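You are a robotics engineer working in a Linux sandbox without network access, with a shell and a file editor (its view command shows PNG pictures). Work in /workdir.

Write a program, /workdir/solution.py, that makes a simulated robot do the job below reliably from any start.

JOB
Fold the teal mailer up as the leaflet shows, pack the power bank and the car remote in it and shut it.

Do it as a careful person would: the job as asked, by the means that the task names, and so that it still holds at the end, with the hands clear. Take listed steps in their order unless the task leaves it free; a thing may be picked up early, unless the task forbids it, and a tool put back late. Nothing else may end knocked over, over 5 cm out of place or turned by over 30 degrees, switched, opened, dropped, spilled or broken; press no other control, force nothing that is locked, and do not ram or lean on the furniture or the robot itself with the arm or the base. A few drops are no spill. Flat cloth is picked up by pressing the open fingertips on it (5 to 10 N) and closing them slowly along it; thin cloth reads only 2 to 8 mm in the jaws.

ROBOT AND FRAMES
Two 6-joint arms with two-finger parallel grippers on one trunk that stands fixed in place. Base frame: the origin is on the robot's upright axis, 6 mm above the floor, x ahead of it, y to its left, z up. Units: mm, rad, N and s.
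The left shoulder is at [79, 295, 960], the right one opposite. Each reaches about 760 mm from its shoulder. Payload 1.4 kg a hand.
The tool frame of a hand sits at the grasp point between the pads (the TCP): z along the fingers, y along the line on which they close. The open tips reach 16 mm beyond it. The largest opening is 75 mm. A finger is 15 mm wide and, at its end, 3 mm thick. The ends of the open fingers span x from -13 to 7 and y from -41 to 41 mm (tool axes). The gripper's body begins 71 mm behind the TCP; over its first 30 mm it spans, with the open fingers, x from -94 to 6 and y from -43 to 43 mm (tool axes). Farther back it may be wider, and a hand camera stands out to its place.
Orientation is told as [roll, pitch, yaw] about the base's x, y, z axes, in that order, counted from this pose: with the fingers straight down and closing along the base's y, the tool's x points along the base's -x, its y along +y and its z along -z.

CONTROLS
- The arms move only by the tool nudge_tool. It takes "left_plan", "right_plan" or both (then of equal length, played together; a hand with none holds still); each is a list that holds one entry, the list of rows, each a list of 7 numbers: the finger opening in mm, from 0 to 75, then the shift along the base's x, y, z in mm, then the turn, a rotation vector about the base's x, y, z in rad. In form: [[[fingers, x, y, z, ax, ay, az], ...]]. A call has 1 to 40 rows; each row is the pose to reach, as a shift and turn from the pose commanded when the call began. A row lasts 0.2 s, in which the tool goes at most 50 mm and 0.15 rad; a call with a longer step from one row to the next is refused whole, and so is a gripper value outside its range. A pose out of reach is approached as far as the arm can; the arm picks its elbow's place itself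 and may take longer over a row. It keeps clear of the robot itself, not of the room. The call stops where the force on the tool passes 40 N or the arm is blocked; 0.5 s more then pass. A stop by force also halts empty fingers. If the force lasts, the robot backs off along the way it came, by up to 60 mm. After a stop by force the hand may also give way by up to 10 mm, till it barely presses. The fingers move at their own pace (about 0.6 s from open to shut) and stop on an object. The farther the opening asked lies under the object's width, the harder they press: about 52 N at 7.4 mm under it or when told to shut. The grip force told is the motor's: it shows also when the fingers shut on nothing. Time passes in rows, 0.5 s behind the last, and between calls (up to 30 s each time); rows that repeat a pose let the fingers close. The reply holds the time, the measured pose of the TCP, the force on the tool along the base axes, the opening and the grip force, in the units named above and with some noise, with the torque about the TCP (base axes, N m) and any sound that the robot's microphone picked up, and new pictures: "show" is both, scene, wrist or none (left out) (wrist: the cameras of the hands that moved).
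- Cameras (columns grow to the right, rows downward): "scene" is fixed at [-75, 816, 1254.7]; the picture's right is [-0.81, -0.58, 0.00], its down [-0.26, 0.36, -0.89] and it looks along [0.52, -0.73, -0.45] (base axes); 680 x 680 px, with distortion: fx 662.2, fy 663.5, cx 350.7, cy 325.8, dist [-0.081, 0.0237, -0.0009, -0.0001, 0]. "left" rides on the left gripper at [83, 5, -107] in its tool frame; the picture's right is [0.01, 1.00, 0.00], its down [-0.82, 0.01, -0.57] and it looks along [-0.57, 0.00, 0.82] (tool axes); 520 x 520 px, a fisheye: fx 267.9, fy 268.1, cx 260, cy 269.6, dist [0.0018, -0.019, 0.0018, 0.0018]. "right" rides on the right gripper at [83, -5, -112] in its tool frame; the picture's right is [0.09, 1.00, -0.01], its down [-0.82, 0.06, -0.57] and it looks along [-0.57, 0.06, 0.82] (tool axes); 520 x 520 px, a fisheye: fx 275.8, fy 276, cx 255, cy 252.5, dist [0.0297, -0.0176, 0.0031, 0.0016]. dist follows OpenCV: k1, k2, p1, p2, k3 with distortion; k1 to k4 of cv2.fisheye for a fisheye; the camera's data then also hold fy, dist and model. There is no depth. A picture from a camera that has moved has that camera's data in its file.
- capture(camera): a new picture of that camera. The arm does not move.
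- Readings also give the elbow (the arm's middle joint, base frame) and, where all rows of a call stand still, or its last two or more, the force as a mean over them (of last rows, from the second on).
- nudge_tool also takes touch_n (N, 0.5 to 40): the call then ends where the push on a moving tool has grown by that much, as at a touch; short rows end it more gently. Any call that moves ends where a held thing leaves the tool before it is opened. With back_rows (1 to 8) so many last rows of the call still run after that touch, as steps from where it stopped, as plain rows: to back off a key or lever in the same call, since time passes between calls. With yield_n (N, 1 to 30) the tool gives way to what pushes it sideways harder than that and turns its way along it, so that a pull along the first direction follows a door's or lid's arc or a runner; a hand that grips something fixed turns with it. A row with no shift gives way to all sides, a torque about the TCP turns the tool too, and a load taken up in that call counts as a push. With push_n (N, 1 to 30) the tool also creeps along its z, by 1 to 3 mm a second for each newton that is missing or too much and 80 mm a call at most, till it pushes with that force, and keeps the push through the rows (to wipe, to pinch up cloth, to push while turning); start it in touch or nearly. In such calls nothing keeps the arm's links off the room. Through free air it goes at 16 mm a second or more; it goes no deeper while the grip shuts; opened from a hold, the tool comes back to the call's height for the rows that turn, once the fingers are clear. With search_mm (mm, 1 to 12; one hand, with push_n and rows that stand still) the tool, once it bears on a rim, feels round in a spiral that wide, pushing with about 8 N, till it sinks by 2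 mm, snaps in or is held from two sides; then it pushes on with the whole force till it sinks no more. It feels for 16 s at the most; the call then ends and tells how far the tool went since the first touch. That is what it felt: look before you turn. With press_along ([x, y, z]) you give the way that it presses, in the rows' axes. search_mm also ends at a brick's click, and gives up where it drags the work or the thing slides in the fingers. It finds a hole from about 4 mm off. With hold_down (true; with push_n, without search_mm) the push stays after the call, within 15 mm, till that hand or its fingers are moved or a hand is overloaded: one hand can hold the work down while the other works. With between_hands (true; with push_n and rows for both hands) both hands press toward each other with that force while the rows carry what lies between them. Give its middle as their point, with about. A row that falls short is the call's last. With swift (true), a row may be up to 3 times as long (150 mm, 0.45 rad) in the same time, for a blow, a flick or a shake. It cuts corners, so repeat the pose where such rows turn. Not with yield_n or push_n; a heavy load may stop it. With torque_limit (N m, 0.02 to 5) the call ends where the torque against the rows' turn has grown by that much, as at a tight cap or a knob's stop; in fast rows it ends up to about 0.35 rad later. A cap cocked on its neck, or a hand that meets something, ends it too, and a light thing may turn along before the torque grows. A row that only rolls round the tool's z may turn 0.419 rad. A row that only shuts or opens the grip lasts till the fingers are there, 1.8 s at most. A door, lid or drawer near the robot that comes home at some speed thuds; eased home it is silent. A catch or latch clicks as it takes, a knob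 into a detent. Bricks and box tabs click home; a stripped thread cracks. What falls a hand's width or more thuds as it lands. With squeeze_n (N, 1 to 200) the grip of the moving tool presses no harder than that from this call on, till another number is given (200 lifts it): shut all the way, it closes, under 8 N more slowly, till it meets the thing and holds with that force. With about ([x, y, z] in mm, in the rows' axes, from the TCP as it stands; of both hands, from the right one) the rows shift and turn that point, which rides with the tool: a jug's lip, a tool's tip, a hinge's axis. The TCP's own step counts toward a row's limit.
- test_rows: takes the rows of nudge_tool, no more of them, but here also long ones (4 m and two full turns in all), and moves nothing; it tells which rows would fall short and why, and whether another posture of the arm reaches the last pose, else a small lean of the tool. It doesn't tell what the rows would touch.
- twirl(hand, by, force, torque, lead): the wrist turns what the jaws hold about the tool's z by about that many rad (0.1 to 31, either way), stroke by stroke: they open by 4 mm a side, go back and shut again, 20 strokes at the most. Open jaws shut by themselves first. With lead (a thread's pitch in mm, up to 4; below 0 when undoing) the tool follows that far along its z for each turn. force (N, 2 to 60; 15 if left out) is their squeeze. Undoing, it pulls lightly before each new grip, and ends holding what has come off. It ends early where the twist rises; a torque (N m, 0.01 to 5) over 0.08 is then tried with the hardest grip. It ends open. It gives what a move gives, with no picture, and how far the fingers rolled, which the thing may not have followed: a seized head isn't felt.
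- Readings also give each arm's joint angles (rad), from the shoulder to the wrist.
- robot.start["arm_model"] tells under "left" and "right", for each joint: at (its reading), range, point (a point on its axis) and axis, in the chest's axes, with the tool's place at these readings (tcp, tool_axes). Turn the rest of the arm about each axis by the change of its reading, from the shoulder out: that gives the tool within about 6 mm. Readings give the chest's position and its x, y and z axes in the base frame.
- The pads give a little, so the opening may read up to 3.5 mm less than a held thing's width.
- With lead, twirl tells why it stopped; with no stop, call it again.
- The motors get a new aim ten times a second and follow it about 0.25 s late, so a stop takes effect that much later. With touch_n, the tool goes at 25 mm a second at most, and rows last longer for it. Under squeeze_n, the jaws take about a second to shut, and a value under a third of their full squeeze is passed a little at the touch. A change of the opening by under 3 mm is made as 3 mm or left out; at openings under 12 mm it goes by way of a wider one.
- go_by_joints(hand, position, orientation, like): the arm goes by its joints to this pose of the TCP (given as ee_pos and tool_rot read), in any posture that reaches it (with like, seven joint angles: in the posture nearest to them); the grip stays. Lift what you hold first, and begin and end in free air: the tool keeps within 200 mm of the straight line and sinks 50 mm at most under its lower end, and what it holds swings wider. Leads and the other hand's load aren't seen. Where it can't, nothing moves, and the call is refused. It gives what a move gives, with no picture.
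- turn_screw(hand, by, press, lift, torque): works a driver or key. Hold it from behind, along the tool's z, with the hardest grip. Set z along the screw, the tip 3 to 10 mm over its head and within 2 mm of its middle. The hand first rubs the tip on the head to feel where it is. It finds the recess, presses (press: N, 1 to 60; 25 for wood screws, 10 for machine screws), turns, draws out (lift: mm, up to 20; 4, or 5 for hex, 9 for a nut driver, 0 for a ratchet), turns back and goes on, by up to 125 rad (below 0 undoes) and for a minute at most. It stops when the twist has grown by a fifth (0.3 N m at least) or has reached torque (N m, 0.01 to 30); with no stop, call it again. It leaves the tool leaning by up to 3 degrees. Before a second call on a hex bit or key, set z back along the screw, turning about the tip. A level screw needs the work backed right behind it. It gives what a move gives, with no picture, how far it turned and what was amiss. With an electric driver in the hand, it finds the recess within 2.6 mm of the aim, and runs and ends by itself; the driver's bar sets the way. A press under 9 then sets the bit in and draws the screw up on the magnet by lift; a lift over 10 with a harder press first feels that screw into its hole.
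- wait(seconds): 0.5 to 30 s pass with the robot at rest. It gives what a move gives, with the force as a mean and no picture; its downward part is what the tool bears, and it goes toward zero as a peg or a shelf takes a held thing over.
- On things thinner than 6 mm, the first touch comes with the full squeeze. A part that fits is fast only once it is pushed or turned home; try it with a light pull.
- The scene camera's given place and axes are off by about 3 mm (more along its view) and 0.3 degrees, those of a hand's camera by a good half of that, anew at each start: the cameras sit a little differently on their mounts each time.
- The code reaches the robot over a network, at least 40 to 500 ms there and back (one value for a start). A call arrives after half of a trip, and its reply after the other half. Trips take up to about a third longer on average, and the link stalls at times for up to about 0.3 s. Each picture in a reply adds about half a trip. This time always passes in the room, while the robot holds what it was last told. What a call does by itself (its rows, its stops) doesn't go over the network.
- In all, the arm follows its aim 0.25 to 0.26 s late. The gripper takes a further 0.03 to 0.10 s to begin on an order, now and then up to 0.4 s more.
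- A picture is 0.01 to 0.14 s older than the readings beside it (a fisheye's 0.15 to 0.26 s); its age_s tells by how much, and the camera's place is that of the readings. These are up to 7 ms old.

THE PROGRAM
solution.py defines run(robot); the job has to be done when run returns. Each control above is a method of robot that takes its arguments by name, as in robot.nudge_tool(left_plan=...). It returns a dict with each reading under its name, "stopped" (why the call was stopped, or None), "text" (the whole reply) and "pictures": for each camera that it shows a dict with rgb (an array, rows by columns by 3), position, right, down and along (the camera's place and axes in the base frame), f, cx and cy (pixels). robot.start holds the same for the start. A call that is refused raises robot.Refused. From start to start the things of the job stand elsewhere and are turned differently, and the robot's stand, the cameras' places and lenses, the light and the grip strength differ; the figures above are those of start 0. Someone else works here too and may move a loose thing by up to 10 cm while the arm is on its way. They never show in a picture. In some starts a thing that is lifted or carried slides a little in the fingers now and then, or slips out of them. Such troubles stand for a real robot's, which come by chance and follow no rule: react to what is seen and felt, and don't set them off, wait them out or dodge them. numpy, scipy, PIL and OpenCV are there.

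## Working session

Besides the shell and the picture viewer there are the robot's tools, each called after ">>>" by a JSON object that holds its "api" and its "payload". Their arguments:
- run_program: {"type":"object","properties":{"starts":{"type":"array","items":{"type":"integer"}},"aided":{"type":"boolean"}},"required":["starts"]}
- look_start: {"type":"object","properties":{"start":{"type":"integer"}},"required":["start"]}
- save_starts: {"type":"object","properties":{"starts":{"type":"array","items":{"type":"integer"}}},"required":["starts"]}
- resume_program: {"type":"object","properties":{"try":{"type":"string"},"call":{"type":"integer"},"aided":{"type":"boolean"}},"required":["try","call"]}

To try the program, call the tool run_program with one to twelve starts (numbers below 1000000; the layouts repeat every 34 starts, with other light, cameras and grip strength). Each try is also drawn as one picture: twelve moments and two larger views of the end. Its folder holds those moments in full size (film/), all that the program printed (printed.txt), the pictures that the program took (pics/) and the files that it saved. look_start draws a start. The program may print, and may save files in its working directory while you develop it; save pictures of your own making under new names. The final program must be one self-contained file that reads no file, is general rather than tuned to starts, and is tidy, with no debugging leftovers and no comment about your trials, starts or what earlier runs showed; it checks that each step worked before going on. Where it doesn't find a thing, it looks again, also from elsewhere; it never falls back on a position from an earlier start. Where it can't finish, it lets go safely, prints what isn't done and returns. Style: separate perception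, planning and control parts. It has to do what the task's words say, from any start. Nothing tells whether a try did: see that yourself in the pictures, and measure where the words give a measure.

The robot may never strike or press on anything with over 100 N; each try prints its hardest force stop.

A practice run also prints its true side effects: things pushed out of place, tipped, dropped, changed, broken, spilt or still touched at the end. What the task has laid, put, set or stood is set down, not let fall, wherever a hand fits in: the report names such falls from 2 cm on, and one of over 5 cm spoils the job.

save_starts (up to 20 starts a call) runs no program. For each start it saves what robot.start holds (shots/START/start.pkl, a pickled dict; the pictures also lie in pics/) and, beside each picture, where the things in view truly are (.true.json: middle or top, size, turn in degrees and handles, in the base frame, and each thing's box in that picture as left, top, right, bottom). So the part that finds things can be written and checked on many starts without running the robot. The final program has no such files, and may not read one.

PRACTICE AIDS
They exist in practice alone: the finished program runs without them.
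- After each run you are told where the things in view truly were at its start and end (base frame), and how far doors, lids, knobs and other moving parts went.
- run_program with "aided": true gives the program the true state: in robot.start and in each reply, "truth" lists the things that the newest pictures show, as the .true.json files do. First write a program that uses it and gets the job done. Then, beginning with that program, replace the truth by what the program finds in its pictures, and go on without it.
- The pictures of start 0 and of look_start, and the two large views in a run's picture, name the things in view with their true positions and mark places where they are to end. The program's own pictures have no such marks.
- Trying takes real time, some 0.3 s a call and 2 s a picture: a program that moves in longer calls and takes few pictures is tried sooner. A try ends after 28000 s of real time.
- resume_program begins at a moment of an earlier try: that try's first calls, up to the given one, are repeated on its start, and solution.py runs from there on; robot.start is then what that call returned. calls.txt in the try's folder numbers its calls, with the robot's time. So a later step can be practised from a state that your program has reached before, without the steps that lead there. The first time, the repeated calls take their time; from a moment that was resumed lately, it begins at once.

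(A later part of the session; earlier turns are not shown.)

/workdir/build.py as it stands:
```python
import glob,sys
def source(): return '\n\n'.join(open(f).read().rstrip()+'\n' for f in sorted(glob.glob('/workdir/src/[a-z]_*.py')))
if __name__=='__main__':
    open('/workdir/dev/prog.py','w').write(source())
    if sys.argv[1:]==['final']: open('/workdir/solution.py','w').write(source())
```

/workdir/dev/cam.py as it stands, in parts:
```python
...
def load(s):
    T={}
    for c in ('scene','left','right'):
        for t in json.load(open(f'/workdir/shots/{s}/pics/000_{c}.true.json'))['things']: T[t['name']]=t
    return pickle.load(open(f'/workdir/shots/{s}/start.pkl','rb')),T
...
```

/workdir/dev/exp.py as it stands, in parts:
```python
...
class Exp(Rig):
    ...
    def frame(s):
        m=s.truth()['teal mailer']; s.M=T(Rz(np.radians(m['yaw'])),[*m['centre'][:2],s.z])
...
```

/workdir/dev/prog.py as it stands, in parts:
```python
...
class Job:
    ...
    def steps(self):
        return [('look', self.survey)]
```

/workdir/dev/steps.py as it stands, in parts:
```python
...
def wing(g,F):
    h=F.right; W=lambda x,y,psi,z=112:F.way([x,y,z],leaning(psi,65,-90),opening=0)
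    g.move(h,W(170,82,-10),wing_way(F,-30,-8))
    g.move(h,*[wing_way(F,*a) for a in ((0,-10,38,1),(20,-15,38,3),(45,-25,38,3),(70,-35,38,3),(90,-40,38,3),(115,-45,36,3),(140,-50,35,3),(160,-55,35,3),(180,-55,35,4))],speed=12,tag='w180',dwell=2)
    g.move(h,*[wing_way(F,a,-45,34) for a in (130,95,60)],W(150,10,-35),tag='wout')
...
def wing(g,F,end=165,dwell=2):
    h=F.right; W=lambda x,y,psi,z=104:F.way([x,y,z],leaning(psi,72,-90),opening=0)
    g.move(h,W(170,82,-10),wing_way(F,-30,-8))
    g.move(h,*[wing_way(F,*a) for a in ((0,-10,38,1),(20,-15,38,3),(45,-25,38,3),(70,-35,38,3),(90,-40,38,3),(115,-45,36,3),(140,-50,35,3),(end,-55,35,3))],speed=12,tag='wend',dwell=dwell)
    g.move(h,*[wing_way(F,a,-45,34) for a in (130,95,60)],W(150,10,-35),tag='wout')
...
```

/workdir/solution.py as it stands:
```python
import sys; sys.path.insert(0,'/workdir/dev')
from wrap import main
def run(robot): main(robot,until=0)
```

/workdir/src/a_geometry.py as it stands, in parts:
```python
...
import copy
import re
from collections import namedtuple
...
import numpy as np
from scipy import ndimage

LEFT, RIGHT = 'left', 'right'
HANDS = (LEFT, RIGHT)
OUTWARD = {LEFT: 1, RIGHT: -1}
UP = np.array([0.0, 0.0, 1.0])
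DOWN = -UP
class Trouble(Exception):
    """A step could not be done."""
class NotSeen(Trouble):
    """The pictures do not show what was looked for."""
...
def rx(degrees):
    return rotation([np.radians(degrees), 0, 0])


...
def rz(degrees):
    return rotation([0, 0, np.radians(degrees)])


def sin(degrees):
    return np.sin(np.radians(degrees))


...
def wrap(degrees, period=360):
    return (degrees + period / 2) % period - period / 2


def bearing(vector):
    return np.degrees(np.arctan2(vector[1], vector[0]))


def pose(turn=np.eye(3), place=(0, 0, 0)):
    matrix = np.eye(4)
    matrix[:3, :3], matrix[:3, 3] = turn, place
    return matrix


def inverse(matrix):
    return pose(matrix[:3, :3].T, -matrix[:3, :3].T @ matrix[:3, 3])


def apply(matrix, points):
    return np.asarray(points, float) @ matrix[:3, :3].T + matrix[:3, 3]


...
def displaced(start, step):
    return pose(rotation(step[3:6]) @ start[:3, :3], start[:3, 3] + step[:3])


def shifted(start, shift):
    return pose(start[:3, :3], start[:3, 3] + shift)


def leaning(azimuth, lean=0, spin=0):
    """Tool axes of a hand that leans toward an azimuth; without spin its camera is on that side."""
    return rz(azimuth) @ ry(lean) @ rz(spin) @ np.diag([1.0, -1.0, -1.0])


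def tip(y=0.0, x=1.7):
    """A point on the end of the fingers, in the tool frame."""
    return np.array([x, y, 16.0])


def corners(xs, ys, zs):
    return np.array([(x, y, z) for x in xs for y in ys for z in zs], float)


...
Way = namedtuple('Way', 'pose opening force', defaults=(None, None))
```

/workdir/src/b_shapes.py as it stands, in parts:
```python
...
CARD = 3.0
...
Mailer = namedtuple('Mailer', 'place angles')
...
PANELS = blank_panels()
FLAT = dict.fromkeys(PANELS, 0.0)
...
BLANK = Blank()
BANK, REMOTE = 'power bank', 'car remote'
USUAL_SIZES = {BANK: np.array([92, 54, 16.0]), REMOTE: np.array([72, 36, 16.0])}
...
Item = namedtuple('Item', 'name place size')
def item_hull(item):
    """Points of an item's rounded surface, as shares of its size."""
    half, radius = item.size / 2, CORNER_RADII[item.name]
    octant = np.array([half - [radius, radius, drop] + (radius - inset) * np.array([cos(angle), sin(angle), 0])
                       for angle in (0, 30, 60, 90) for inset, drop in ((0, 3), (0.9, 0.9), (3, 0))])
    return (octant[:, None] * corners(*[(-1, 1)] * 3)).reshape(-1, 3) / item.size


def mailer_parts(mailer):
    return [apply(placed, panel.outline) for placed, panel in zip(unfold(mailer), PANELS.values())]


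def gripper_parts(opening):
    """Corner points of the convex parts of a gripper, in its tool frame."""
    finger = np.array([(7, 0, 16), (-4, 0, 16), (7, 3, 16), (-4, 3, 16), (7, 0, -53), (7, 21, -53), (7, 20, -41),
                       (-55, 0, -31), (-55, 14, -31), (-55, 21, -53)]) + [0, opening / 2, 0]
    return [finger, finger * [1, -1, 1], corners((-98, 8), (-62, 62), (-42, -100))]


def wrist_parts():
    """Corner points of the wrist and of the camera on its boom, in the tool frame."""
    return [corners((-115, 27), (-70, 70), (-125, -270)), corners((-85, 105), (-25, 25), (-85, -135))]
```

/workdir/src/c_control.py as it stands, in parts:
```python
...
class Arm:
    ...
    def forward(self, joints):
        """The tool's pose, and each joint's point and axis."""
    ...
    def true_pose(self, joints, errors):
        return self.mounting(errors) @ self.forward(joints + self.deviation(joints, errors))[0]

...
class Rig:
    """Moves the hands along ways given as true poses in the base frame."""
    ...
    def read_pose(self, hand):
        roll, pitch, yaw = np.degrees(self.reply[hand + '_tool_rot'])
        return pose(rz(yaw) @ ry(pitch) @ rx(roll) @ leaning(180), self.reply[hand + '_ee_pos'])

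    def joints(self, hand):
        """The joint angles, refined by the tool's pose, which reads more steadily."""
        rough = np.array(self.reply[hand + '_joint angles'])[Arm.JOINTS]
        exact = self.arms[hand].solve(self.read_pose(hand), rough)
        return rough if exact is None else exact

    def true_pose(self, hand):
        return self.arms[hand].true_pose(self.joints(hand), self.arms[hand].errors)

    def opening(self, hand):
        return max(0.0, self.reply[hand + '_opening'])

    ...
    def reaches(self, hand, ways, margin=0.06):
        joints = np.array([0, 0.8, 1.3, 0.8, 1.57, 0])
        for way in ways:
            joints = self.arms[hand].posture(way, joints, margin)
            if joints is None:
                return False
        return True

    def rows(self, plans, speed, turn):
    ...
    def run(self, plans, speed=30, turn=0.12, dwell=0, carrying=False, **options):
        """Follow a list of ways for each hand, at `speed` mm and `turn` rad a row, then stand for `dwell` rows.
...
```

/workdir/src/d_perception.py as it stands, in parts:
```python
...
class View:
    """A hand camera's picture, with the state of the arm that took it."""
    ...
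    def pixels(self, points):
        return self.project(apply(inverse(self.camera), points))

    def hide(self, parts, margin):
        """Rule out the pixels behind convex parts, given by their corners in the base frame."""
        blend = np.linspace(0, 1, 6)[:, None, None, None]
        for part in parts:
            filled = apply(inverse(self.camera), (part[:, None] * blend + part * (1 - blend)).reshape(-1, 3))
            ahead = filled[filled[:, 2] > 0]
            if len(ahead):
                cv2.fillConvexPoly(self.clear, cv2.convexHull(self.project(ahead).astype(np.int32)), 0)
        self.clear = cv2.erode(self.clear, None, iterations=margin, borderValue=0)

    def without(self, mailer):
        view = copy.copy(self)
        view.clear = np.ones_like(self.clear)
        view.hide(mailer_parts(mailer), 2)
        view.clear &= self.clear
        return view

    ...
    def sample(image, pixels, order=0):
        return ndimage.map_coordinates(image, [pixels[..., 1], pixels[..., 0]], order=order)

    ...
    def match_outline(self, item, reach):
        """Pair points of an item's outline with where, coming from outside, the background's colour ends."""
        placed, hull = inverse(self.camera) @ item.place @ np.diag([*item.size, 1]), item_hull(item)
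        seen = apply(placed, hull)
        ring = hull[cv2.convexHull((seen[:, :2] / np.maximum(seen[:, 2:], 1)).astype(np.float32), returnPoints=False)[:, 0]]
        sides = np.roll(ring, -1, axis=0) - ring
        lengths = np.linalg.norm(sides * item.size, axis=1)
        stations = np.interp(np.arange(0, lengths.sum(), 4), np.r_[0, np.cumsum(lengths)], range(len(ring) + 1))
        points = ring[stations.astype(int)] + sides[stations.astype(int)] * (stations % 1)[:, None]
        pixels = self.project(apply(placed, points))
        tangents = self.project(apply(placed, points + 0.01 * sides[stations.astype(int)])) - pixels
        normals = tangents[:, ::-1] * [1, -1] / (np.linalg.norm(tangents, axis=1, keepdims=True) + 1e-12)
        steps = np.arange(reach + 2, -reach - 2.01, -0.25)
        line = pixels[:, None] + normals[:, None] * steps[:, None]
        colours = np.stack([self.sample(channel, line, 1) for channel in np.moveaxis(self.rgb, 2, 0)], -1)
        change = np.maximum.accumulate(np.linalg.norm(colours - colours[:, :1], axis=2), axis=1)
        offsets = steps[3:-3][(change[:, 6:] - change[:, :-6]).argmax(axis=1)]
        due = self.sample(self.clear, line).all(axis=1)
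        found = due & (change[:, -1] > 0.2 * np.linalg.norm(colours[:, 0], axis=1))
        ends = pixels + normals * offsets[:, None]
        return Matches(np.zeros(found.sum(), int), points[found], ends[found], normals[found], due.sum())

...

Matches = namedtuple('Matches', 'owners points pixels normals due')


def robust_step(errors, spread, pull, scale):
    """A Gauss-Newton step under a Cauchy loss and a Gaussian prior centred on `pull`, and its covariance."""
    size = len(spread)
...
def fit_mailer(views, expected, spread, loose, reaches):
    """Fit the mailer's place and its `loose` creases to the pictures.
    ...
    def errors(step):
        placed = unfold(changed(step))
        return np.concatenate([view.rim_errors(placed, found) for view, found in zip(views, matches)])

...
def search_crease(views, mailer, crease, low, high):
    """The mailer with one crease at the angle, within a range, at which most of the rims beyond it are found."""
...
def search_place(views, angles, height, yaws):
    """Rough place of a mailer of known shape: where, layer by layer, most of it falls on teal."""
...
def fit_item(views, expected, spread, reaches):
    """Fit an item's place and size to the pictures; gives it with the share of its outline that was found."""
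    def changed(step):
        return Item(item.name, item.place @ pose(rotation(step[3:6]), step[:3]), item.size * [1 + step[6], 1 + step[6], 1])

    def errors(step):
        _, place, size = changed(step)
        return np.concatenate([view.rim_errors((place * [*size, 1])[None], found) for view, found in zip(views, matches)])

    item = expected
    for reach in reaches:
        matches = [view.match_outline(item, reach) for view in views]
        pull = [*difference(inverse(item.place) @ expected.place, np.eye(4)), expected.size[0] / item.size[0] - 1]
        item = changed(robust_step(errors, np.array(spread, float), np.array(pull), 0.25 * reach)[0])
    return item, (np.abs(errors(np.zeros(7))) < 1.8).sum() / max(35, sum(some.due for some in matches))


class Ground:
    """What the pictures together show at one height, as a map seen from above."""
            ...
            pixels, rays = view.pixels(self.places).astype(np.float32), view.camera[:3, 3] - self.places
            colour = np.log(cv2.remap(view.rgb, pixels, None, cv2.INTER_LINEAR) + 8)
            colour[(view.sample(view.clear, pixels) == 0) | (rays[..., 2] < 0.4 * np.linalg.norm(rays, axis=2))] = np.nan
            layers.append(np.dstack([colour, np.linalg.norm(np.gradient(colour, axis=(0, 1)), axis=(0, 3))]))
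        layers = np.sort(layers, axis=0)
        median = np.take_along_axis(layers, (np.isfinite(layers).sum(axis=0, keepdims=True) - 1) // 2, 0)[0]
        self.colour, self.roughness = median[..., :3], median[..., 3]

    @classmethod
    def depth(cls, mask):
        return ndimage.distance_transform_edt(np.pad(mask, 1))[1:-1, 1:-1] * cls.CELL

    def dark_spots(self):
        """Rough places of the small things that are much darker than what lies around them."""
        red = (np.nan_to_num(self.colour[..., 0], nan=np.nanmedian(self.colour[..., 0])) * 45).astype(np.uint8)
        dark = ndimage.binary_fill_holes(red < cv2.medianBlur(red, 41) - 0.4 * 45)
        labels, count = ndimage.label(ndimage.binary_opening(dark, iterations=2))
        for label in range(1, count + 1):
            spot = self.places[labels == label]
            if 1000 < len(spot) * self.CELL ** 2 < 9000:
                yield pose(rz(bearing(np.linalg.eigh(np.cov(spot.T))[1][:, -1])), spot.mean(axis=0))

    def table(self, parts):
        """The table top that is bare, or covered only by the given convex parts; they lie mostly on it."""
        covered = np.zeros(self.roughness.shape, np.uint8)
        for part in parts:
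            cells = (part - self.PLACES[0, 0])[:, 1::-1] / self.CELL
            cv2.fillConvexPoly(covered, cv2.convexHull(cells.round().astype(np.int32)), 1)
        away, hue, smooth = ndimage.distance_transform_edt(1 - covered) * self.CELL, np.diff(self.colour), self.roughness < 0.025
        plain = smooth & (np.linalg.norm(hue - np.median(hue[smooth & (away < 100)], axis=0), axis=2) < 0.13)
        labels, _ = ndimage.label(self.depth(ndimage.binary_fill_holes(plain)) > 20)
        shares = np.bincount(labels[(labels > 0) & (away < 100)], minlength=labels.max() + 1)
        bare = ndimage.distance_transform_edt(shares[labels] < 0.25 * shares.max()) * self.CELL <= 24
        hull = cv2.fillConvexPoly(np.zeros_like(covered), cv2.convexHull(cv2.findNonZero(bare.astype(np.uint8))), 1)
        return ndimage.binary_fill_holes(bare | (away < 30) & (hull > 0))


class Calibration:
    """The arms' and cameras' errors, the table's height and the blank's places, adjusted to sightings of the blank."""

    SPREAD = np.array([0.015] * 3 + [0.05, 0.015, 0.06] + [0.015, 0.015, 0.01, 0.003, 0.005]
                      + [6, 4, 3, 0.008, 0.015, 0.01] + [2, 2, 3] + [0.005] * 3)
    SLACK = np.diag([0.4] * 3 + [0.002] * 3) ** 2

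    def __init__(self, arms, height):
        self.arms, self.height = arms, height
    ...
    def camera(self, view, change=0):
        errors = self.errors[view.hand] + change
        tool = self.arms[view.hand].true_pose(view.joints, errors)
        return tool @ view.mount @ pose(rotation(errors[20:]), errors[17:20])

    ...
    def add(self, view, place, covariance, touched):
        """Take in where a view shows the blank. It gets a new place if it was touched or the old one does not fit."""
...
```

```bash
cd /workdir && python3 - <<'EOF'
p='src/d_perception.py'; s=open(p).read()
s=s.replace("offsets = steps[3:-3][(change[:, 6:] - change[:, :-6]).argmax(axis=1)]","offsets = steps[1:-5][(change[:, 6:] - change[:, :-6]).argmax(axis=1)]")
s=s.replace('''gives it with the share of its outline that was found."""''','''gives it with a measure of the fit, which is 1 at best."""''')
s=s.replace('''    return item, (np.abs(errors(np.zeros(7))) < 1.8).sum() / max(35, sum(some.due for some in matches))
''','''    share = (np.abs(errors(np.zeros(7))) < 1.8).sum() / max(35, sum(some.due for some in matches))
    return item, share - 3 * max(0, abs(item.size[0] / USUAL_SIZES[item.name][0] - 1) - 0.09)
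''')
a=s.index("    def table(self, parts):"); b=s.index("class Calibration:")
s=s[:a].rstrip()+'''


class Table:
    """Where the table's top ends and what stands on it, apart from the given convex parts."""

    def __init__(self, ground, parts):
        covered = np.any([ground.filled(ground.cells(part)) for part in parts], axis=0)
        away, hue, smooth = ground.distance(covered), np.diff(ground.colour), ground.roughness < 0.025
        plain = smooth & (np.linalg.norm(hue - np.median(hue[smooth & (away < 100)], axis=0), axis=2) < 0.13)
        labels, count = ndimage.label(ground.distance(~ndimage.binary_fill_holes(plain)) > 20)
        shares = np.bincount(labels[(labels > 0) & (away < 100)], minlength=count + 1)
        if not shares.any():
            raise NotSeen('the table top is not to be seen')
        bare = ground.distance(shares[labels] > 0.25 * shares.max()) <= 24
        top = ground.filled(np.argwhere(bare))
        taken = ground.distance(~top | ndimage.binary_fill_holes(bare | (away < 30))) > 24
        self.inside, self.free = ground.distance(~top), ground.distance(taken) - 24

    def room(self, points):
        """How far the points are within the edge."""
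        return self.inside[tuple(Ground.cells(points).T)]

    def clearance(self, points):
        """How far the points are from what stands on the table."""
        return self.free[tuple(Ground.cells(points).T)]


def search_item(views, name, height):
    """The item at each place on the table where something looks like it, the best first."""
    found = []
    for place in Ground(views, height).dark_spots():
        seeing = [view for view in views if view.sample(view.clear, view.pixels(place[None, :3, 3]))[0]]
        nearest = sorted(seeing, key=lambda view: np.linalg.norm(view.camera[:3, 3] - place[:3, 3]))[:3]
        if nearest:
            found.append(fit_item(nearest, Item(name, place, USUAL_SIZES[name]), LYING, (10, 8, 6, 4, 3, 3)))
    return sorted(found, key=lambda fit: -fit[1])


'''+s[b:]
a=s.index("    @classmethod\n    def depth"); b=s.index("    def dark_spots")
s=s[:a]+'''    @classmethod
    def cells(cls, points):
        cells = np.round((points - cls.PLACES[0, 0])[..., :2] / cls.CELL)
        return np.clip(cells, 0, np.array(cls.PLACES.shape[:2]) - 1).astype(int)

    @classmethod
    def filled(cls, cells):
        """The mask of the cells' convex hull."""
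        hull = cv2.convexHull(np.ascontiguousarray(cells[:, ::-1], np.int32))
        return cv2.fillConvexPoly(np.zeros(cls.PLACES.shape[:2], np.uint8), hull, 1) > 0

    @classmethod
    def distance(cls, mask):
        """For each cell, how far it is from the mask or from the map's border."""
        return ndimage.distance_transform_edt(np.pad(~mask, 1))[1:-1, 1:-1] * cls.CELL

'''+s[b:]
s=s.replace("Matches = namedtuple('Matches', 'owners points pixels normals due')\n","""Matches = namedtuple('Matches', 'owners points pixels normals due')

# How far an item on a level surface may be off: in place, in turn, and in the share of its size.
LYING = (10, 10, 0.3, 0.002, 0.002, 0.3, 0.04)
""")
open(p,'w').write(s)

p='src/b_shapes.py'; s=open(p).read()
s+='''

def filled(part):
    """Points throughout a convex part."""
    blend = np.linspace(0, 1, 6)[:, None, None, None]
    return (part[:, None] * blend + part * (1 - blend)).reshape(-1, 3)


HAND = np.vstack([filled(part) for part in gripper_parts(75) + wrist_parts()])


def meets_trunk(points):
    """Whether any point is at the plate that the arms stand on, or at their feet."""
    x, y, z = points.T
    return bool(((x < 175) & (np.abs(y) < 455) & (z < 880) | (np.hypot(x - 60, np.abs(y) - 300) < 85) & (z < 1000)).any())
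'''
open(p,'w').write(s)
p='src/d_perception.py'; s=open(p).read()
s=s.replace('''        blend = np.linspace(0, 1, 6)[:, None, None, None]
        for part in parts:
            filled = apply(inverse(self.camera), (part[:, None] * blend + part * (1 - blend)).reshape(-1, 3))
            ahead = filled[filled[:, 2] > 0]
''','''        for part in parts:
            points = apply(inverse(self.camera), filled(part))
            ahead = points[points[:, 2] > 0]
''').replace("def filled(cls, cells)","def hull(cls, cells)").replace("ground.filled(","ground.hull(")
open(p,'w').write(s)
p='src/c_control.py'; s=open(p).read()
s=s.replace('''            if joints is None:
                return False
        return True
''','''            if joints is None or meets_trunk(apply(way.pose, HAND)):
                return False
        return True

    def azimuth(self, hand, point):
        """The bearing from a point to a hand's shoulder."""
        return bearing(self.arms[hand].points[0] - point)
''')
s+='''
    def rise(self, hands, height):
        """Take the pressure off the hands where they stand, and lift them."""
        self.run({hand: [Way(shifted(self.true_pose(hand), UP * z)) for z in (1, 12, height)] for hand in hands}, speed=20)
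'''
open(p,'w').write(s)
EOF
cat > src/e_eyes.py <<'EOF'
class Eyes:
    """Takes pictures with the hands' cameras and keeps what they have shown."""

    FREE, ON_TABLE = (30, 30, 30, 0.1, 0.1, 0.1), (15, 15, 1, 0.004, 0.004, 0.1)
    WIDE, CLOSE = (24, 24, 16, 12, 8, 5, 3, 3, 2), (8, 6, 4, 3, 3, 2)
    USUAL_TABLE = 740.0

    def __init__(self, rig):
        self.rig = rig
        self.calibration = Calibration(rig.arms, self.USUAL_TABLE)
        self.mailer, self.table, self.items = None, None, {}
        self.touched = True

    @property
    def surface(self):
        return self.calibration.height - CARD / 2

    def view(self, hand):
        rig = self.rig
        picture = rig.picture(hand)
        view = View(picture, hand, rig.joints(hand), rig.read_pose(hand))
        view.camera = self.calibration.camera(view)
        parts = [apply(rig.true_pose(each), part) for each in HANDS
                 for part in gripper_parts(rig.opening(each)) + (wrist_parts() if each != hand else [])]
        for each in HANDS:
            _, shoulder, elbow, wrist = rig.arms[each].forward(rig.joints(each))[1][:4]
            parts += [(corners(*[(-45, 45)] * 3) + np.array(link)[:, None]).reshape(-1, 3)
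                      for link in ((shoulder, elbow), (elbow, wrist)) if each != hand]
        view.hide(parts, 6)
        return view

    def sight_blank(self, view):
        """Look for the flat blank and, if it is in view, improve the calibration by it."""
        calibration = self.calibration
        for anew in (False, True)[self.mailer is None:]:
            place = search_place([view], FLAT, calibration.height, range(0, 360, 4)) if anew else self.mailer.place
            mailer, covariance, found, due = fit_mailer([view], Mailer(place, FLAT), self.FREE, {}, self.WIDE)
            if found > max(80, 0.7 * due):
                calibration.add(view, mailer.place, covariance, self.touched)
                self.mailer, self.touched = Mailer(calibration.place(), FLAT), False
                return True
        return False

    def follow_mailer(self, views, worked):
        """Find the mailer again; `worked` gives the range of angles for each crease that may have changed much."""
        angles = {**self.mailer.angles, **{name: np.mean(limits) for name, limits in worked.items()}}
        loose = {name: 12 if name in worked else 6 if abs(angles[name]) > 8 else 1 for name in list(PANELS)[1:]}
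        for anew in (False, True):
            place = search_place(views, angles, self.calibration.height, range(0, 360, 4)) if anew else self.mailer.place
            mailer = fit_mailer(views, Mailer(place, angles), self.ON_TABLE, loose, self.WIDE)[0]
            for name, limits in worked.items():
                mailer = search_crease(views, mailer, name, *limits)
            mailer, _, found, due = fit_mailer(views, mailer, self.ON_TABLE, loose, self.CLOSE)
            if found > max(50, 0.6 * due):
                level = pose(rz(bearing(mailer.place[:, 0])), [*mailer.place[:2, 3], self.calibration.height])
                self.mailer = Mailer(level, mailer.angles)
                return True
        return False

    def sight_item(self, views, name, sure):
        """Look for an item on the table; with `sure`, only a close fit counts."""
        views = [view.without(self.mailer) for view in views]
        for item, fit in search_item(views, name, self.surface + USUAL_SIZES[name][2] / 2):
            if fit > (0.75 if sure else 0.55) and (self.table is None or self.table.room(item.place[:3, 3]) > 0):
                self.items[name] = item
                return True
        return False

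    def map_table(self, views):
        """Find the items and the free table in pictures that were taken while the calibration went on."""
        for view in views:
            view.camera = self.calibration.camera(view)
        ground = Ground([view.without(self.mailer) for view in views], self.surface)
        self.table = Table(ground, mailer_parts(self.mailer))
        for name in USUAL_SIZES:
            self.sight_item(views, name, sure=False)
        self.table = Table(ground, mailer_parts(self.mailer) + [
            apply(item.place, item_hull(item) * item.size) for item in self.items.values()])
EOF
cat > src/f_planning.py <<'EOF'
# ================================================================ planning

class Frame:
    """Axes to plan in. With side -1 they are mirrored in x, and the hands change places."""

    def __init__(self, place, side=1):
        self.place, self.side = place, side
        self.left, self.right = HANDS[::side]
        self.axes = place[:3, :3] @ np.diag([side, 1, 1])

    def way(self, point, turn, on=tip(), opening=None, force=None):
        """The way that puts the tool's point `on` at `point`, where it exerts `force`."""
        tcp = self.axes @ (np.asarray(point, float) - turn @ on) + self.place[:3, 3]
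        if force is not None:
            force = self.axes @ np.asarray(force, float)
            force = np.r_[force, np.cross(self.axes @ turn @ on, force)]
        return Way(pose(self.axes @ turn @ np.diag([1, self.side, 1]), tcp), opening, force)

    def watch(self, point, azimuth, lean, distance, opening=None):
        """The way from which a hand's camera has a point in plain view."""
        return self.way(point, leaning(azimuth, lean), np.array([55, 0, distance]), opening)

    def locate(self, tool, on=tip()):
        return self.axes.T @ (apply(tool, on * [1, self.side, 1]) - self.place[:3, 3])


BASE = Frame(np.eye(4))
CORNER = tip(0, 7)


# ---------------------------------------------------------------- looking around

def rest_way(hand, height):
    return Way(pose(leaning(180), [300, OUTWARD[hand] * 390, height + 200]))


def survey_ways(hand, height):
    """Where a hand looks at its half of the table from."""
    s = OUTWARD[hand]
    return [Way(pose(leaning(180 + s * turn, lean), [x, s * y, height + z]), 75)
            for x, y, z, turn, lean in ((290, 500, 220, 35, 5), (450, 450, 230, 20, 28), (260, 310, 220, 0, 0),
                                        (440, 240, 240, -10, 25), (370, 90, 220, -30, 8))]


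def calibration_ways(rig, hand, blank):
    """Poses of widely differing lean and spin from which a hand sees the flat blank."""
    middle = apply(blank, [0, 40, 0])
    azimuth = rig.azimuth(hand, middle)
    ways = []
    for aside, lean, spin, height, back in (
            (0, 16, 0, 70, 0), (0, 16, 80, 80, 0), (0, 45, 85, 70, 40), (0, 68, 88, 110, 60), (70, 40, 0, 110, 0),
            (75, 40, -75, 80, 40), (0, -18, 0, 90, 100), (0, 30, 0, 130, 130), (0, 62, 0, 130, 90), (-75, 40, 75, 80, 40),
            (-70, 40, 0, 110, 0), (0, 68, -88, 110, 60), (0, 45, -85, 70, 40), (0, 16, -80, 80, 0), (0, 8, 0, 150, 110)):
        turn = leaning(azimuth + aside, lean, spin)
        point = middle + UP * height + turn[:, 0] * [1, 1, 0] * (110 if aside and not spin else 0)
        nearer = (BASE.way(point + rz(azimuth) @ [far, 0, 0], turn) for far in range(back, back + 200, 20))
        ways += [way for way in [next((way for way in nearer if rig.reaches(hand, [way], 0.12)), None)] if way]
    return ways


def blank_watch_way(rig, hand, blank):
    """Where a hand sees the flat blank from and leaves room for the other."""
    point = apply(blank, HUB) + [0, OUTWARD[hand] * 70, 0]
    return BASE.watch(point, rig.azimuth(hand, point), 25, 110, 0)


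# ---------------------------------------------------------------- the work place
# The walls at the lid's side and opposite are folded with the blank crosswise, the rest with its front to the robot.

HUB = np.array([0, 15, 0.0])


def work_places(table, blank):
    """The side that the lid is turned to, and the mailer's places for the two parts of the folding."""
    middles = corners(np.arange(365, 495, 5), [0], [blank[2, 3]])
    lack = np.maximum(0, 120 - table.room(middles)) ** 2 + np.maximum(0, 235 - table.clearance(middles)) ** 2
    middle = middles[np.argmin(lack + np.abs(middles[:, 0] - 405))]
    side = 1 if blank[0, 0] > 0 else -1
    return side, pose(rz(90 - 90 * side), middle - [0, 55 * side, 0]), pose(rz(-90), middle)


def slid(blank, shift, turn):
    """The blank's place after a shift and a turn about its hub."""
    return displaced(blank @ pose(place=HUB), np.r_[shift, UP * np.radians(turn)]) @ pose(place=-HUB)


def slide_between(blank, goal):
    return (apply(goal, HUB) - apply(blank, HUB)) * [1, 1, 0], wrap(bearing(goal[:, 0]) - bearing(blank[:, 0]))


def swept(*places):
    """Points that the flat blank's rim passes on its way through the places."""
    return np.vstack([apply(slid(start, *(whole * part for whole in slide_between(start, end))), BLANK.rim[::6])
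                      for start, end in zip(places, places[1:]) for part in np.linspace(0, 1, 7)])


def drag_stroke(rig, table, blank, goal):
    """For each hand, the ways down onto the flat blank and those that drag it some way toward its goal."""
    shift, turn = slide_between(blank, goal)
    shift, turn = shift * min(1.3, 80 / (np.linalg.norm(shift) + 1e-6)), np.clip(turn * 1.3, -60, 60)

    def tracks(shift_share, turn_share):
        return np.array([[apply(blank, HUB) + shift * shift_share * part + rz(turn * turn_share * (part - 0.5)) @ [0, s, 0]
                          for part in np.linspace(0, 1, 7)] for s in (100, -100)])

    def merit(shares):
        rim = apply(slid(blank, 0.75 * shift * shares[0], 0.7 * turn * shares[1]), BLANK.rim)
        gain = np.linalg.norm(shift) * shares[0] + abs(turn) * shares[1]
        return gain / 5 + min(25, table.room(tracks(*shares).reshape(-1, 3)).min()) + min(15, table.clearance(rim).min()) / 3

    down, drag = {}, {}
    for hand, track in zip(HANDS, tracks(*max(((1, 1), (1, 0.5), (1, 0.1), (0.5, 1), (0.1, 1)), key=merit))):
        lean = leaning(rig.azimuth(hand, track[3]), 11)
        pulls = np.gradient(track, axis=0)
        pulls *= 7 / (np.linalg.norm(pulls, axis=1, keepdims=True) + 0.5)
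        down[hand] = [BASE.way(track[0] + UP * z, lean, CORNER, 0) for z in (40, 10)]
        drag[hand] = [BASE.way(point, lean, CORNER, force=DOWN * 11 + pull)
                      for point, pull in [(track[0], 0), *zip(track, pulls)]]
    return down, drag


# ---------------------------------------------------------------- the items

# How an item is taken: the tool's pose in the item's frame, and the hand's lean along the item.
Grasp = namedtuple('Grasp', 'tool lean')

PACKING_LEANS = {BANK: (20, 27, 13, 34, 6), REMOTE: (38, 32, 44)}


def grasp_way(item, grasp, height=0, opening=None):
    return Way(shifted(item.place @ grasp.tool, UP * height), opening)


def wide_opening(item):
    return min(75, item.size[1] + 24)


def choose_grasp(rig, hand, item, for_packing):
    """The best grasp across an item that the hand can reach, or None."""
    leans = PACKING_LEANS[item.name] if for_packing else (25, 35, 15, 45, 5, 55, -8)
    slants = ((0, 0), (4, 0)) if for_packing else ((0, 0), (4, 0), (7, 0), (7, 10), (10, 10), (13, 15))
    for (roll, skew), lean in itertools.product(slants, leans):
        for end, rolled, skewed in itertools.product((0, 180), {roll, -roll}, {skew, -skew}):
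            height = 4 - item.size[2] / 2 + max(0, wide_opening(item) / 2 * sin(roll) - 2)
            point = rz(end) @ [np.interp(lean, (8, 38), (8, 1)), 0, height]
            grasp = Grasp(BASE.way(point, rx(rolled) @ leaning(end + skewed, lean), CORNER).pose, lean)
            if rig.reaches(hand, [grasp_way(item, grasp), grasp_way(item, grasp, 25)], 0.04):
                return grasp
    return None


def parking_place(rig, hand, table, item, grasp, busy):
    """The item on free table, away from the busy points, where the hand can set it down and take it again."""
    places = Ground.PLACES[::5, ::5].reshape(-1, 3) + UP * item.place[2, 3]
    places = places[places[:, 1] * OUTWARD[hand] > 100]
    margins = table.room(places) - 70, table.clearance(places) - 130, spatial.KDTree(busy).query(places)[0] - 125
    reach = np.linalg.norm((places - rig.arms[hand].points[0])[:, :2], axis=1)
    costs = (np.minimum(margins, 0) ** 2).sum(axis=0) / 4 + np.linalg.norm(places - item.place[:3, 3], axis=1) + abs(reach - 420)
    end = bearing(grasp.tool[:, 0])
    for place, aside in itertools.product(places[np.argsort(costs)[:80]], (0, 25, -25)):
        parked = item._replace(place=pose(rz(rig.azimuth(hand, place) + aside - end), place))
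        if rig.reaches(hand, [grasp_way(parked, grasp, height) for height in (0, 30)]) and choose_grasp(rig, hand, parked, True):
            return parked
    raise Trouble('there is no free place for the ' + item.name)
EOF
sed -i 's/^import re$/import itertools\nimport re/; s/^from scipy import ndimage/from scipy import ndimage, spatial/' src/a_geometry.py; python3 build.py
cat > /tmp/c.py <<'EOF'
import sys; sys.path.insert(0,'/workdir/dev')
from wrap import *
for n in range(34):
    class R: start,T=cam.load(n)
    g=Rig(R); o=[]
    m=R.T['teal mailer']; b=pose(rz(m['yaw']),m['centre']); side=1 if b[0,0]>0 else -1; mid=np.array([max(405,m['centre'][0]-40),0,b[2,3]])
    busy=swept(b,pose(rz(90-90*side),mid-[0,55*side,0]),pose(rz(-90),mid))
    for name in (BANK,REMOTE):
        t=R.T[name]; it=Item(name,pose(rz(t['yaw']),t['centre']),np.array(t['size'])); h=LEFT if t['centre'][1]>0 else RIGHT; t0=time.time()
        a=choose_grasp(g,h,it,True); c=a or choose_grasp(g,h,it,False)
        o.append('%s %s d=%d %.1fs'%('pack' if a else 'PARK' if c else 'NONE!!',c and (c.lean,round(np.degrees(np.arcsin(c.tool[2,1])))),spatial.KDTree(busy).query(it.place[:3,3])[0],time.time()-t0))
    print(n,*o,sep=' | ')
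EOF
python3 /tmp/c.py
```

```text
0 | pack (20, 0) d=247 0.0s | pack (38, 0) d=75 0.0s
1 | pack (20, 0) d=72 0.0s | pack (38, 0) d=16 0.0s
2 | pack (20, 0) d=102 0.0s | pack (38, 0) d=240 0.0s
3 | pack (20, 0) d=172 0.0s | pack (38, 0) d=14 0.0s
4 | pack (20, 0) d=203 0.0s | pack (38, 0) d=9 0.0s
5 | pack (20, 0) d=110 0.0s | pack (32, 0) d=104 0.0s
6 | pack (20, 0) d=8 0.0s | pack (38, 0) d=123 0.0s
7 | pack (20, 0) d=16 0.0s | pack (32, 0) d=181 0.0s
8 | pack (20, 0) d=8 0.0s | PARK (-8, 7) d=126 0.3s
9 | pack (20, 0) d=103 0.0s | pack (38, 0) d=124 0.0s
10 | pack (20, 0) d=112 0.0s | pack (38, 0) d=13 0.0s
11 | pack (20, 0) d=76 0.0s | pack (38, 0) d=289 0.0s
12 | PARK (-8, -7) d=124 0.3s | pack (38, 0) d=164 0.0s
13 | pack (20, 0) d=119 0.0s | pack (38, 0) d=13 0.0s
14 | pack (20, 0) d=80 0.0s | pack (38, 0) d=124 0.0s
15 | pack (20, 0) d=65 0.0s | pack (38, 0) d=10 0.0s
16 | pack (20, 0) d=11 0.0s | pack (38, 0) d=117 0.0s
17 | pack (20, 0) d=93 0.0s | pack (38, 0) d=97 0.0s
18 | pack (20, 0) d=78 0.0s | pack (38, 0) d=67 0.0s
19 | pack (20, 0) d=54 0.0s | pack (38, 0) d=74 0.0s
20 | pack (20, 0) d=7 0.0s | pack (38, 0) d=82 0.0s
21 | pack (27, -4) d=93 0.1s | pack (38, 0) d=34 0.0s
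22 | pack (20, 0) d=61 0.0s | pack (32, -4) d=15 0.0s
23 | pack (20, 0) d=83 0.0s | pack (38, 0) d=90 0.0s
24 | pack (20, 0) d=82 0.0s | pack (38, 0) d=28 0.0s
25 | pack (20, 0) d=139 0.0s | pack (38, 0) d=62 0.0s
26 | pack (34, -4) d=62 0.1s | pack (38, 0) d=96 0.0s
27 | pack (20, 0) d=77 0.0s | pack (38, 0) d=123 0.0s
28 | pack (20, 0) d=47 0.0s | pack (38, 0) d=212 0.0s
29 | pack (20, 0) d=113 0.0s | pack (38, 0) d=83 0.0s
30 | pack (20, 0) d=43 0.0s | pack (38, 0) d=88 0.0s
31 | pack (20, 0) d=271 0.0s | pack (38, 0) d=7 0.0s
32 | pack (20, 0) d=204 0.0s | pack (38, 0) d=9 0.0s
33 | pack (20, 0) d=83 0.0s | pack (38, 0) d=137 0.0s
```

```bash
cd /workdir && cat >> src/f_planning.py <<'EOF'


def packing_ways(frame, item, grasp, extent):
    """Ways for an item that is to end `extent` from the box's middle: beside the box, down into it, and out again."""
    length, width, height = item.size
    middle = inverse(grasp.tool)[:3, 3] * [1, 0, 1]
    if item.name == BANK:
        def at(dx, y, z, roll=14):
            return frame.way([extent - length / 2 + dx, y - 16 + 0.485 * width - width / 2 * cos(roll),
                              z + (CARD + height) / 2 + width / 2 * sin(roll)], rx(roll) @ leaning(0, grasp.lean), middle)
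        return ([at(160, 0, 15), at(150, -10, 72), at(4, -3, 72)], [at(4, 0, 55), at(4, 14, 3), at(0, 14, 1), at(0, 14, 0)],
                [at(0, 8, 25), at(0, -5, 75), at(150, -20, 90)])

    def at(dx, y, z, roll=12):
        return frame.way([extent - width / 2 + dx, y, z + (CARD + height) / 2 + width / 2 * sin(roll)],
                         ry(-roll) @ leaning(270, np.clip(grasp.lean, 35, 41)), middle)
    return ([at(130, -10, 20, 0), at(120, -10, 75, 0), at(-8, -3, 72, 8)], [at(-8, 2, 25), at(0, 2, 3), at(0, 2, 0)],
            [at(-4, 2, 20), at(-8, -10, 80, 8), at(150, -30, 100, 0)])


# ---------------------------------------------------------------- the front and the back wall

# A panel at the blank's rim: the side it lies on, where to take it, and where its free edge and its crease are.
Flap = namedtuple('Flap', 'name sign x edge crease')
FRONT_FLAP, TUCK_FLAP = Flap('front', -1, -25, LID, BACK), Flap('tuck', 1, 0, TUCK_END, TUCK)


def scoop_way(frame, flap, roll, span, jaws=None, height=0, ahead=0, press=25):
    """The inner one of two fingers `span` apart pins the card behind a flap's crease; rolling lifts the outer one."""
    s = flap.sign
    return frame.way([flap.x, s * (flap.crease - 14.5 + ahead), CARD / 2 + height], rx(s * roll) @ leaning(180, 8),
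                     tip(-s * (span / 2 + 1.5), 7), jaws, press * np.array([0, -0.12 * s, -1]))


def sweep_way(frame, s, angle, roll, radius=46, push=0):
    """Shut fingers behind the front (s = -1) or the back wall (s = 1), which stands at `angle`."""
    bent = min(angle, 155)
    return frame.way([22 * s, s * (BACK + radius * cos(angle)), radius * sin(angle)], rx(-s * roll) @ leaning(180, 5),
                     tip(-3 * s), 0, push * np.array([0, -s * sin(bent), cos(bent)]))


def pin_ways(frame, point, turn, press):
    """Ways to above a point of the flat card, and those that press on it."""
    ways = [frame.way([*point, CARD / 2 + z], turn, CORNER, 0, DOWN * n) for z, n in ((60, 0), (12, 0), (0, 0), (0, press))]
    return ways[:2], ways[2:]


# ---------------------------------------------------------------- the ears and the side walls

def hold_way(frame, wall, lean, back=0, opening=None, press=0):
    """The frame's left hand at the front wall, which stands at the angle `wall`."""
    slope = rx(90 - wall)
    return frame.way([-40, FRONT, 0] + slope @ [-0.3 * back, 0, 32 + back], slope @ leaning(180, lean),
                     opening=opening, force=DOWN * press)


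def poke_way(frame, point, azimuth, lean=50, force=None):
    """Shut fingers that come from the right, with a flat side to the back."""
    return frame.way(point, leaning(azimuth, lean, -90), opening=0, force=force)


def swing_way(frame, crease, s, angle, azimuth, radius, push=0, lean=50):
    """Shut fingers behind a flap that has swung by `angle` about an upright crease, to the front (s = 1) or back."""
    along, ahead = np.array([cos(angle), -s * sin(angle), 0]), np.array([-sin(angle), -s * cos(angle), 0])
    return poke_way(frame, crease + along * radius - ahead * 5, azimuth, lean, ahead * push)


def ear_ways(frame, s):
    """Ways to behind the back (s = 1) or the front ear, those that fold it in, and those away from it."""
    def swing(*rows):
        return [swing_way(frame, [EAR, 54 * s, 16], s, *row) for row in rows]

    if s > 0:
        return ([poke_way(frame, [200, 20, 110], -10), poke_way(frame, [190, 100, 90], -10),
                 poke_way(frame, [165, 100, 55], -10), *swing((-60, -8, 46))],
                swing((-30, -5, 38), (0, -10, 38), (20, -15, 38, 1), (45, -25, 38, 2), (70, -35, 38, 2), (90, -40, 38, 2),
                      (115, -45, 36, 2), (140, -45, 34, 2), (160, -45, 34, 2)),
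                [*swing((130, -45, 34), (95, -45, 34), (60, -45, 34)), poke_way(frame, [150, 10, 50], -35)])
    return ([poke_way(frame, [165, -40, 70], -20), poke_way(frame, [160, -105, 30], -20), *swing((-60, -20, 48))],
            swing((-30, -20, 40), (0, -20, 38, 1), (20, -20, 38, 1), (45, -20, 38, 2), (70, -20, 38, 2), (90, -15, 38, 2),
                  (115, -10, 36, 2), (140, -5, 34, 2), (155, 0, 34, 2)),
            [*swing((130, 0, 34), (95, 0, 34), (60, 0, 34)), poke_way(frame, [170, -20, 50], 0)])


def tipped(frame, angle, lift):
    """The frame of the box when it is lifted, and tipped about its left edge."""
    edge = pose(place=[-SIDE * frame.side, 0, 0])
    return Frame(frame.place @ edge @ pose(ry(-angle * frame.side), UP * lift) @ inverse(edge), frame.side)


def side_way(frame, x, z, roll, span=0, force=None, y=-5, lean=35, jaws=None):
    """The inner one of two fingers `span` apart at a point of the cross section through the right side wall."""
    return frame.way([x, y, z], ry(roll) @ leaning(270, lean), tip(span / 2 + 1.5, 4), span if jaws is None else jaws, force)


def under_side_way(frame, angle, radius, push=0):
    """Shut fingers under the side wall, which stands at `angle`."""
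    along, ahead = np.array([cos(angle), 0, sin(angle)]), np.array([-sin(angle), 0, cos(angle)])
    x, _, z = along * radius - ahead * 3
    return side_way(frame, SIDE + x, z, np.interp(angle, (35, 55, 90), (48, 45, 35)), force=ahead * push,
                    lean=np.interp(angle, (15, 35, 75), (10, 15, 35)))


def rolling_ways(frame):
    """The jaws open over the upright side wall; the inner finger bends its top level, then the inner wall down."""
    return [side_way(frame, x, z, roll, span, [across, 0, -down]) for x, z, roll, span, across, down in (
        (86, 76, 35, 10, -5, 1), (78, 70, 35, 20, -6, 4), (73, 64, 35, 28, -4, 8), (72, 59, 35, 28, -2, 11),
        (72, 56, 35, 28, 0, 13), (66, 50, 28, 32, 1, 8), (64, 38, 15, 30, 1, 5), (68, 30, 0, 24, 0, 3),
        (74, 26, -4, 19, 0, 0), (78, 26, 0, 14, 0, 0))]


# ---------------------------------------------------------------- the lid

def lid_grip_way(frame, back=0, opening=None, press=0):
    """The frame's left hand at the upright lid, across its wing."""
    turn = leaning(180, 70)
    return frame.way([-67, BACK, 115] - turn[:, 2] * back, turn, opening=opening, force=DOWN * press)


def fork_way(frame, x, span, jaws=None):
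    """The frame's left hand takes the upright lid and its folded wing between the fingers."""
    return frame.way([x, 56 + span / 8, 93 - 0.2 * x], leaning(180, 78), tip(span / 2 + 1.5), span if jaws is None else jaws)


def wing_ways(frame, end):
    """Ways to behind the right wing of the upright lid, those that fold it to `end`, and those away from it."""
    def swing(*rows):
        return [swing_way(frame, [WING, BACK, 104], 1, *row, lean=72) for row in rows]

    return ([poke_way(frame, [190, 20, 120], -15, 72), poke_way(frame, [170, 82, 104], -10, 72), *swing((-30, -8, 38))],
            swing((0, -10, 38, 1), (20, -15, 38, 3), (45, -25, 38, 3), (70, -35, 38, 3), (90, -40, 38, 3),
                  (115, -45, 36, 3), (140, -50, 35, 3), (end, -55, 35, 3)),
            [*swing((130, -45, 34), (95, -45, 34), (60, -45, 34)), poke_way(frame, [150, 10, 104], -35, 72)])


def spread_way(frame, x, y):
    """Shut fingers that reach in between the wings from the front."""
    return frame.way([x, y, 112], leaning(-75, 65), opening=0)


def on_lid(lid, along):
    """A point on the middle line of the lid, which has come down by the angle `lid`."""
    return np.array([0, BACK, WALL]) + rx(lid) @ [0, 0, along]


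def tuck_way(frame, angle, push=0, x=15, gap=0):
    """The right hand's rear finger behind the tuck flap of the upright lid."""
    return frame.way(on_lid(0, TUCK - LID) + rx(angle) @ [x, 3 + gap, 36], leaning(0, 50), tip(24, 7), 45,
                     rx(angle) @ [0, -push, 0])


def wedge_way(frame, lid, tuck, press=None, span=None, x=0, gap=0, lag=10):
    """The left hand's front finger holds the tuck flap at its angle while the rear one lies on the lid."""
    slant = np.interp(lid, (0, 20, 60), (12, 8, 3)) if press is None else 0
    press = 330 / (82 * sin(lid + slant) + 20 * cos(lid + slant)) if press is None else press
    span = (35 * sin(tuck) + 1.5 * (1 - cos(tuck))) / cos(lag) if span is None else span
    return frame.way(on_lid(lid, TUCK - LID) + rx(lid + tuck) @ [x, CARD / 2 + gap, 35],
                     rx(lid - lag) @ leaning(180, np.interp(lid, (0, 50), (50, 25))), tip(-span / 2, 7), span,
                     rx(-slant) @ DOWN * press)


def shut_way(frame, lid, press=0, roll=0, span=70):
    """The left hand's rear finger on the lid."""
    return frame.way(on_lid(lid, 80) + rx(lid) @ [0, CARD / 2, 0], rx(roll) @ leaning(180, 20), tip(span / 2, 7), span,
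                     rx(lid) @ [0, -press, 0])
EOF
cat runs/059_start27/solution.py; cat runs/059_start27/log.txt | head -30; cat runs/060_start27/log.txt | head -24; cat runs/065_start27/log.txt; head -3 runs/065_start27/calls.txt; tail -3 runs/065_start27/calls.txt
```

```text
import sys; sys.path.insert(0,'/workdir/dev')
from dbg import *
from steps import *
def run(robot):
  g=DRig(robot); L,R=HANDS
  try:
    G=Frame(g.place()); W=lambda *a,**k:fold_way(G,*a,**k)
    g.move(R,W(40,x=150),W(40),W(65))
    for wait in (0,8,10,20,30):
      g.move(R,*[W(t,op,n) for t,op,n in ((80,45,3),(100,45,4),(120,45,5),(140,35,4),(160,22,1))],speed=10,tag='fold')
      g.move(R,W(172,8,jaws=0),dwell=3,tag='pinch')
      if wait: g.n+=1; robot.wait(seconds=wait)
      g.move(R,W(150,45),W(120),W(90),W(70),speed=12,dwell=3,tag='after%d'%wait)
    g.n+=1; robot.wait(seconds=30); g.move(R,W(60),tag='later'); g.say(g.ang['tf'])
  except Halted as e: g.say('HALT',e)
180 fold r e[-1 -3  3] F[ 0 -4  3] o22/0 |412 6 734 y-86 t0| riw=95 bw=90 rwt=84 row=90 rbe=90 fw=89 rfe=89 lbe=90 tf=147 low=90 lfe=89 lwt=84 liw=95
181 pinch r e[-3 -1  4] F[0 2 4] o7/54 |411 7 734 y-87 t0| tf=169
182 after0 r e[-2  0  1] F[ 0 -1  0] o45/0 |411 7 734 y-87 t0| tf=90
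183 fold r e[-1 -2  3] F[0 0 3] o23/1 |412 6 734 y-86 t0| tf=149
184 pinch r e[-1 -1  5] F[-1  2  5] o7/54 |411 6 734 y-87 t0| tf=170
186 after8 r e[ 1 -2 -1] F[ 1  1 -1] o45/0 |411 6 734 y-87 t0| tf=102
187 fold r e[ 1 -1  2] F[ 1 -4  1] o22/0 |412 6 734 y-86 t0| tf=151
188 pinch r e[-1 -1  4] F[-1  1  3] o7/54 |412 6 734 y-87 t0| tf=170
190 after10 r e[-1 -1 -1] F[0 0 0] o45/0 |412 6 734 y-87 t0| tf=103
191 fold r e[ 0 -1  1] F[0 0 2] o23/0 |413 6 734 y-86 t0| tf=152
192 pinch r e[-2  0  2] F[1 2 5] o7/54 |412 6 734 y-87 t0| tf=170
194 after20 r e[ 0 -2 -1] F[ 0 -1  0] o45/0 |412 6 734 y-87 t0| tf=103
195 fold r e[-1 -1  1] F[ 1 -6  1] o22/0 |413 6 734 y-86 t0| tf=152
196 pinch r e[-2  0  3] F[0 4 4] o7/54 |412 6 734 y-87 t0| tf=171
198 after30 r e[-1 -1  0] F[ 1 -1  0] o45/0 |412 6 734 y-87 t0| tf=103
200 later r e[-2 -1  2] F[ 0 -3  0] o45/0 |412 6 734 y-87 t0|
103.4
201 wend r e[1 0 0] F[ 1 -1  1] o0/37 |412 6 734 y-86 t0| riw=95 bw=91 rwt=84 row=90 rbe=90 fw=90 rlw=147 rfe=90 lbe=90 tf=103 low=90 lfe=90 lwt=84 liw=95
202 wout r e[ 2 -2  0] F[ 0  0 -2] o0/38 |412 6 734 y-86 t0| rlw=76
204 fork r e[ 1 -3  0] F[ 1 -1  0] o20/1 |411 6 734 y-86 t0| rlw=155
205 pinch r e[ 1 -4 -1] F[ 1 -5 -1] o6/54 |410 7 734 y-87 t0| l=-2 rlw=172
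207 loff l e[ 1  1 -2] F[ 0 -1 -1] o30/0 |410 7 734 y-87 t0|
210 wend l e[-4  2  0] F[-2 -2  2] o0/42 |416 7 734 y-89 t0| llw=152
211 wout l e[ 0 -2 -2] F[ 2  1 -4] o0/42 |416 8 734 y-89 t0| llw=89
213 roff r e[ 1 -1  1] F[-2 -3  0] o35/0 |414 8 734 y-90 t0| l=-4 rlw=104
215 set l e[ 1  0 -2] F[ 0 -1  0] o0/41 |414 8 734 y-90 t0|
216 setout l e[ 0  1 -1] F[ 1  1 -2] o0/42 |414 8 734 y-90 t0|
218 set r e[ 1  0 -1] F[-1  1  0] o0/39 |414 8 734 y-90 t0| rlw=93
219 setout r e[-2  1 -3] F[-1  1  0] o0/39 |414 8 734 y-90 t0|
220 over l e[ 2 -1  2] F[ 0 -1  1] o0/42 |414 8 734 y-90 t0|
221 phi18 l e[2 2 4] F[-2  0  8] o0/42 |414 8 734 y-90 t0| l=10
222 phi30 l e[2 6 9] F[-1  0  7] o0/42 |414 8 734 y-90 t0| l=19
223 phi38 l e[ 2  9 14] F[-4  0  8] o0/42 |414 8 734 y-90 t0| l=24
224 phi48 l e[4 2 4] F[1 0 4] o0/42 |420 3 734 y-90 t0| l=45
226 tuck r e[ 1 -3 -1] F[ 2 -1  1] o0/39 |420 3 734 y-90 t0| l=49
227 c50,118 l e[ 0 -6 -6] F[0 0 1] o0/42 r e[-1 -1  0] F[-1 -1  1] o0/40 |422 7 734 y-89 t0| l=55 tf=112
228 c58,118 l e[ 0 -5 -4] F[1 2 0] o0/42 r e[0 0 1] F[-1 -2  2] o0/39 |422 7 734 y-89 t0| l=62 tf=115
229 c68,115 l e[-1 -6 -5] F[0 1 1] o0/42 r e[0 1 1] F[ 0 -1  1] o0/39 |422 7 734 y-89 t0| l=72
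231 boff l e[-3 -2 -4] F[-1  0  2] o0/42 r e[ 1  0 -1] F[-2  0 -2] o0/39 |422 7 734 y-89 t0| tf=103
232 phi80 l e[-4 -5 -6] F[0 0 3] o0/42 |422 7 734 y-89 t0| l=83
233 phi88 l e[-5 -5 -8] F[0 0 3] o0/42 |422 7 734 y-89 t0| l=92 tf=96
204 over l e[2 0 1] F[1 0 2] o50/0 |420 -15 734 y-87 t0| riw=95 bw=91 rwt=84 row=90 l=-4 rbe=90 fw=89 rlw=93 rfe=90 lbe=90 llw=92 tf=69 low=90 lfe=90 lwt=84 liw=95
205 t85 l e[-2  0 -4] F[-1  0  2] o47/1 |420 -15 734 y-87 t0| l=-1 tf=92
206 t105 l e[-7 -3 -8] F[-1 -2  2] o41/1 |420 -15 734 y-87 t0| tf=116
207 t124 l e[-7 -1 -7] F[1 2 4] o32/1 |420 -15 734 y-87 t0| l=2 tf=132
209 p15 l e[-7 -3 -8] F[2 5 1] o32/2 |419 -15 734 y-87 t0| l=14
210 p28 l e[-7 -2 -7] F[2 3 3] o32/2 |418 -15 734 y-87 t0| l=26
211 p42 l e[-6 -2 -5] F[-1  0  3] o32/2 |416 -16 734 y-87 t0| l=39
212 p55 l e[-5 -3 -5] F[-1  0  4] o32/3 |415 -16 734 y-87 t0| l=54
213 p68 l e[-5 -1 -6] F[-1  0  3] o32/3 |415 -17 734 y-87 t0| l=68
215 open l e[0 1 0] F[-3 -2  2] o70/0 |410 -19 734 y-87 t0| tf=104
216 phi80 l e[-1 -2 -2] F[0 0 2] o70/1 |409 -18 734 y-87 t0| l=78 tf=99
217 phi88 l e[-2 -1 -2] F[0 1 4] o70/0 |409 -18 734 y-87 t0| l=88 tf=92
218 phi90 l e[-3 -2 -3] F[1 1 8] o70/0 |409 -18 734 y-87 t0| l=91 tf=88
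219 phi90 l e[-4 -5 -5] F[ 1  2 15] o70/0 |409 -18 734 y-87 t0|
220 back90 l e[0 1 0] F[0 0 0] o70/0 |409 -18 734 y-87 t0|
221 back85 l e[-1  1 -2] F[ 1  1 -1] o70/0 |409 -18 734 y-87 t0|
222 back75 l e[-2  0 -2] F[0 0 0] o70/0 |409 -18 734 y-87 t0|
223 back60 l e[-1 -1 -4] F[ 0 -1 -1] o70/0 |409 -18 734 y-87 t0|
1 2.4 s nudge_tool
2 6.1 s nudge_tool
3 13.1 s nudge_tool
222 484.4 s nudge_tool
223 486.3 s nudge_tool
224 486.4 s capture
```

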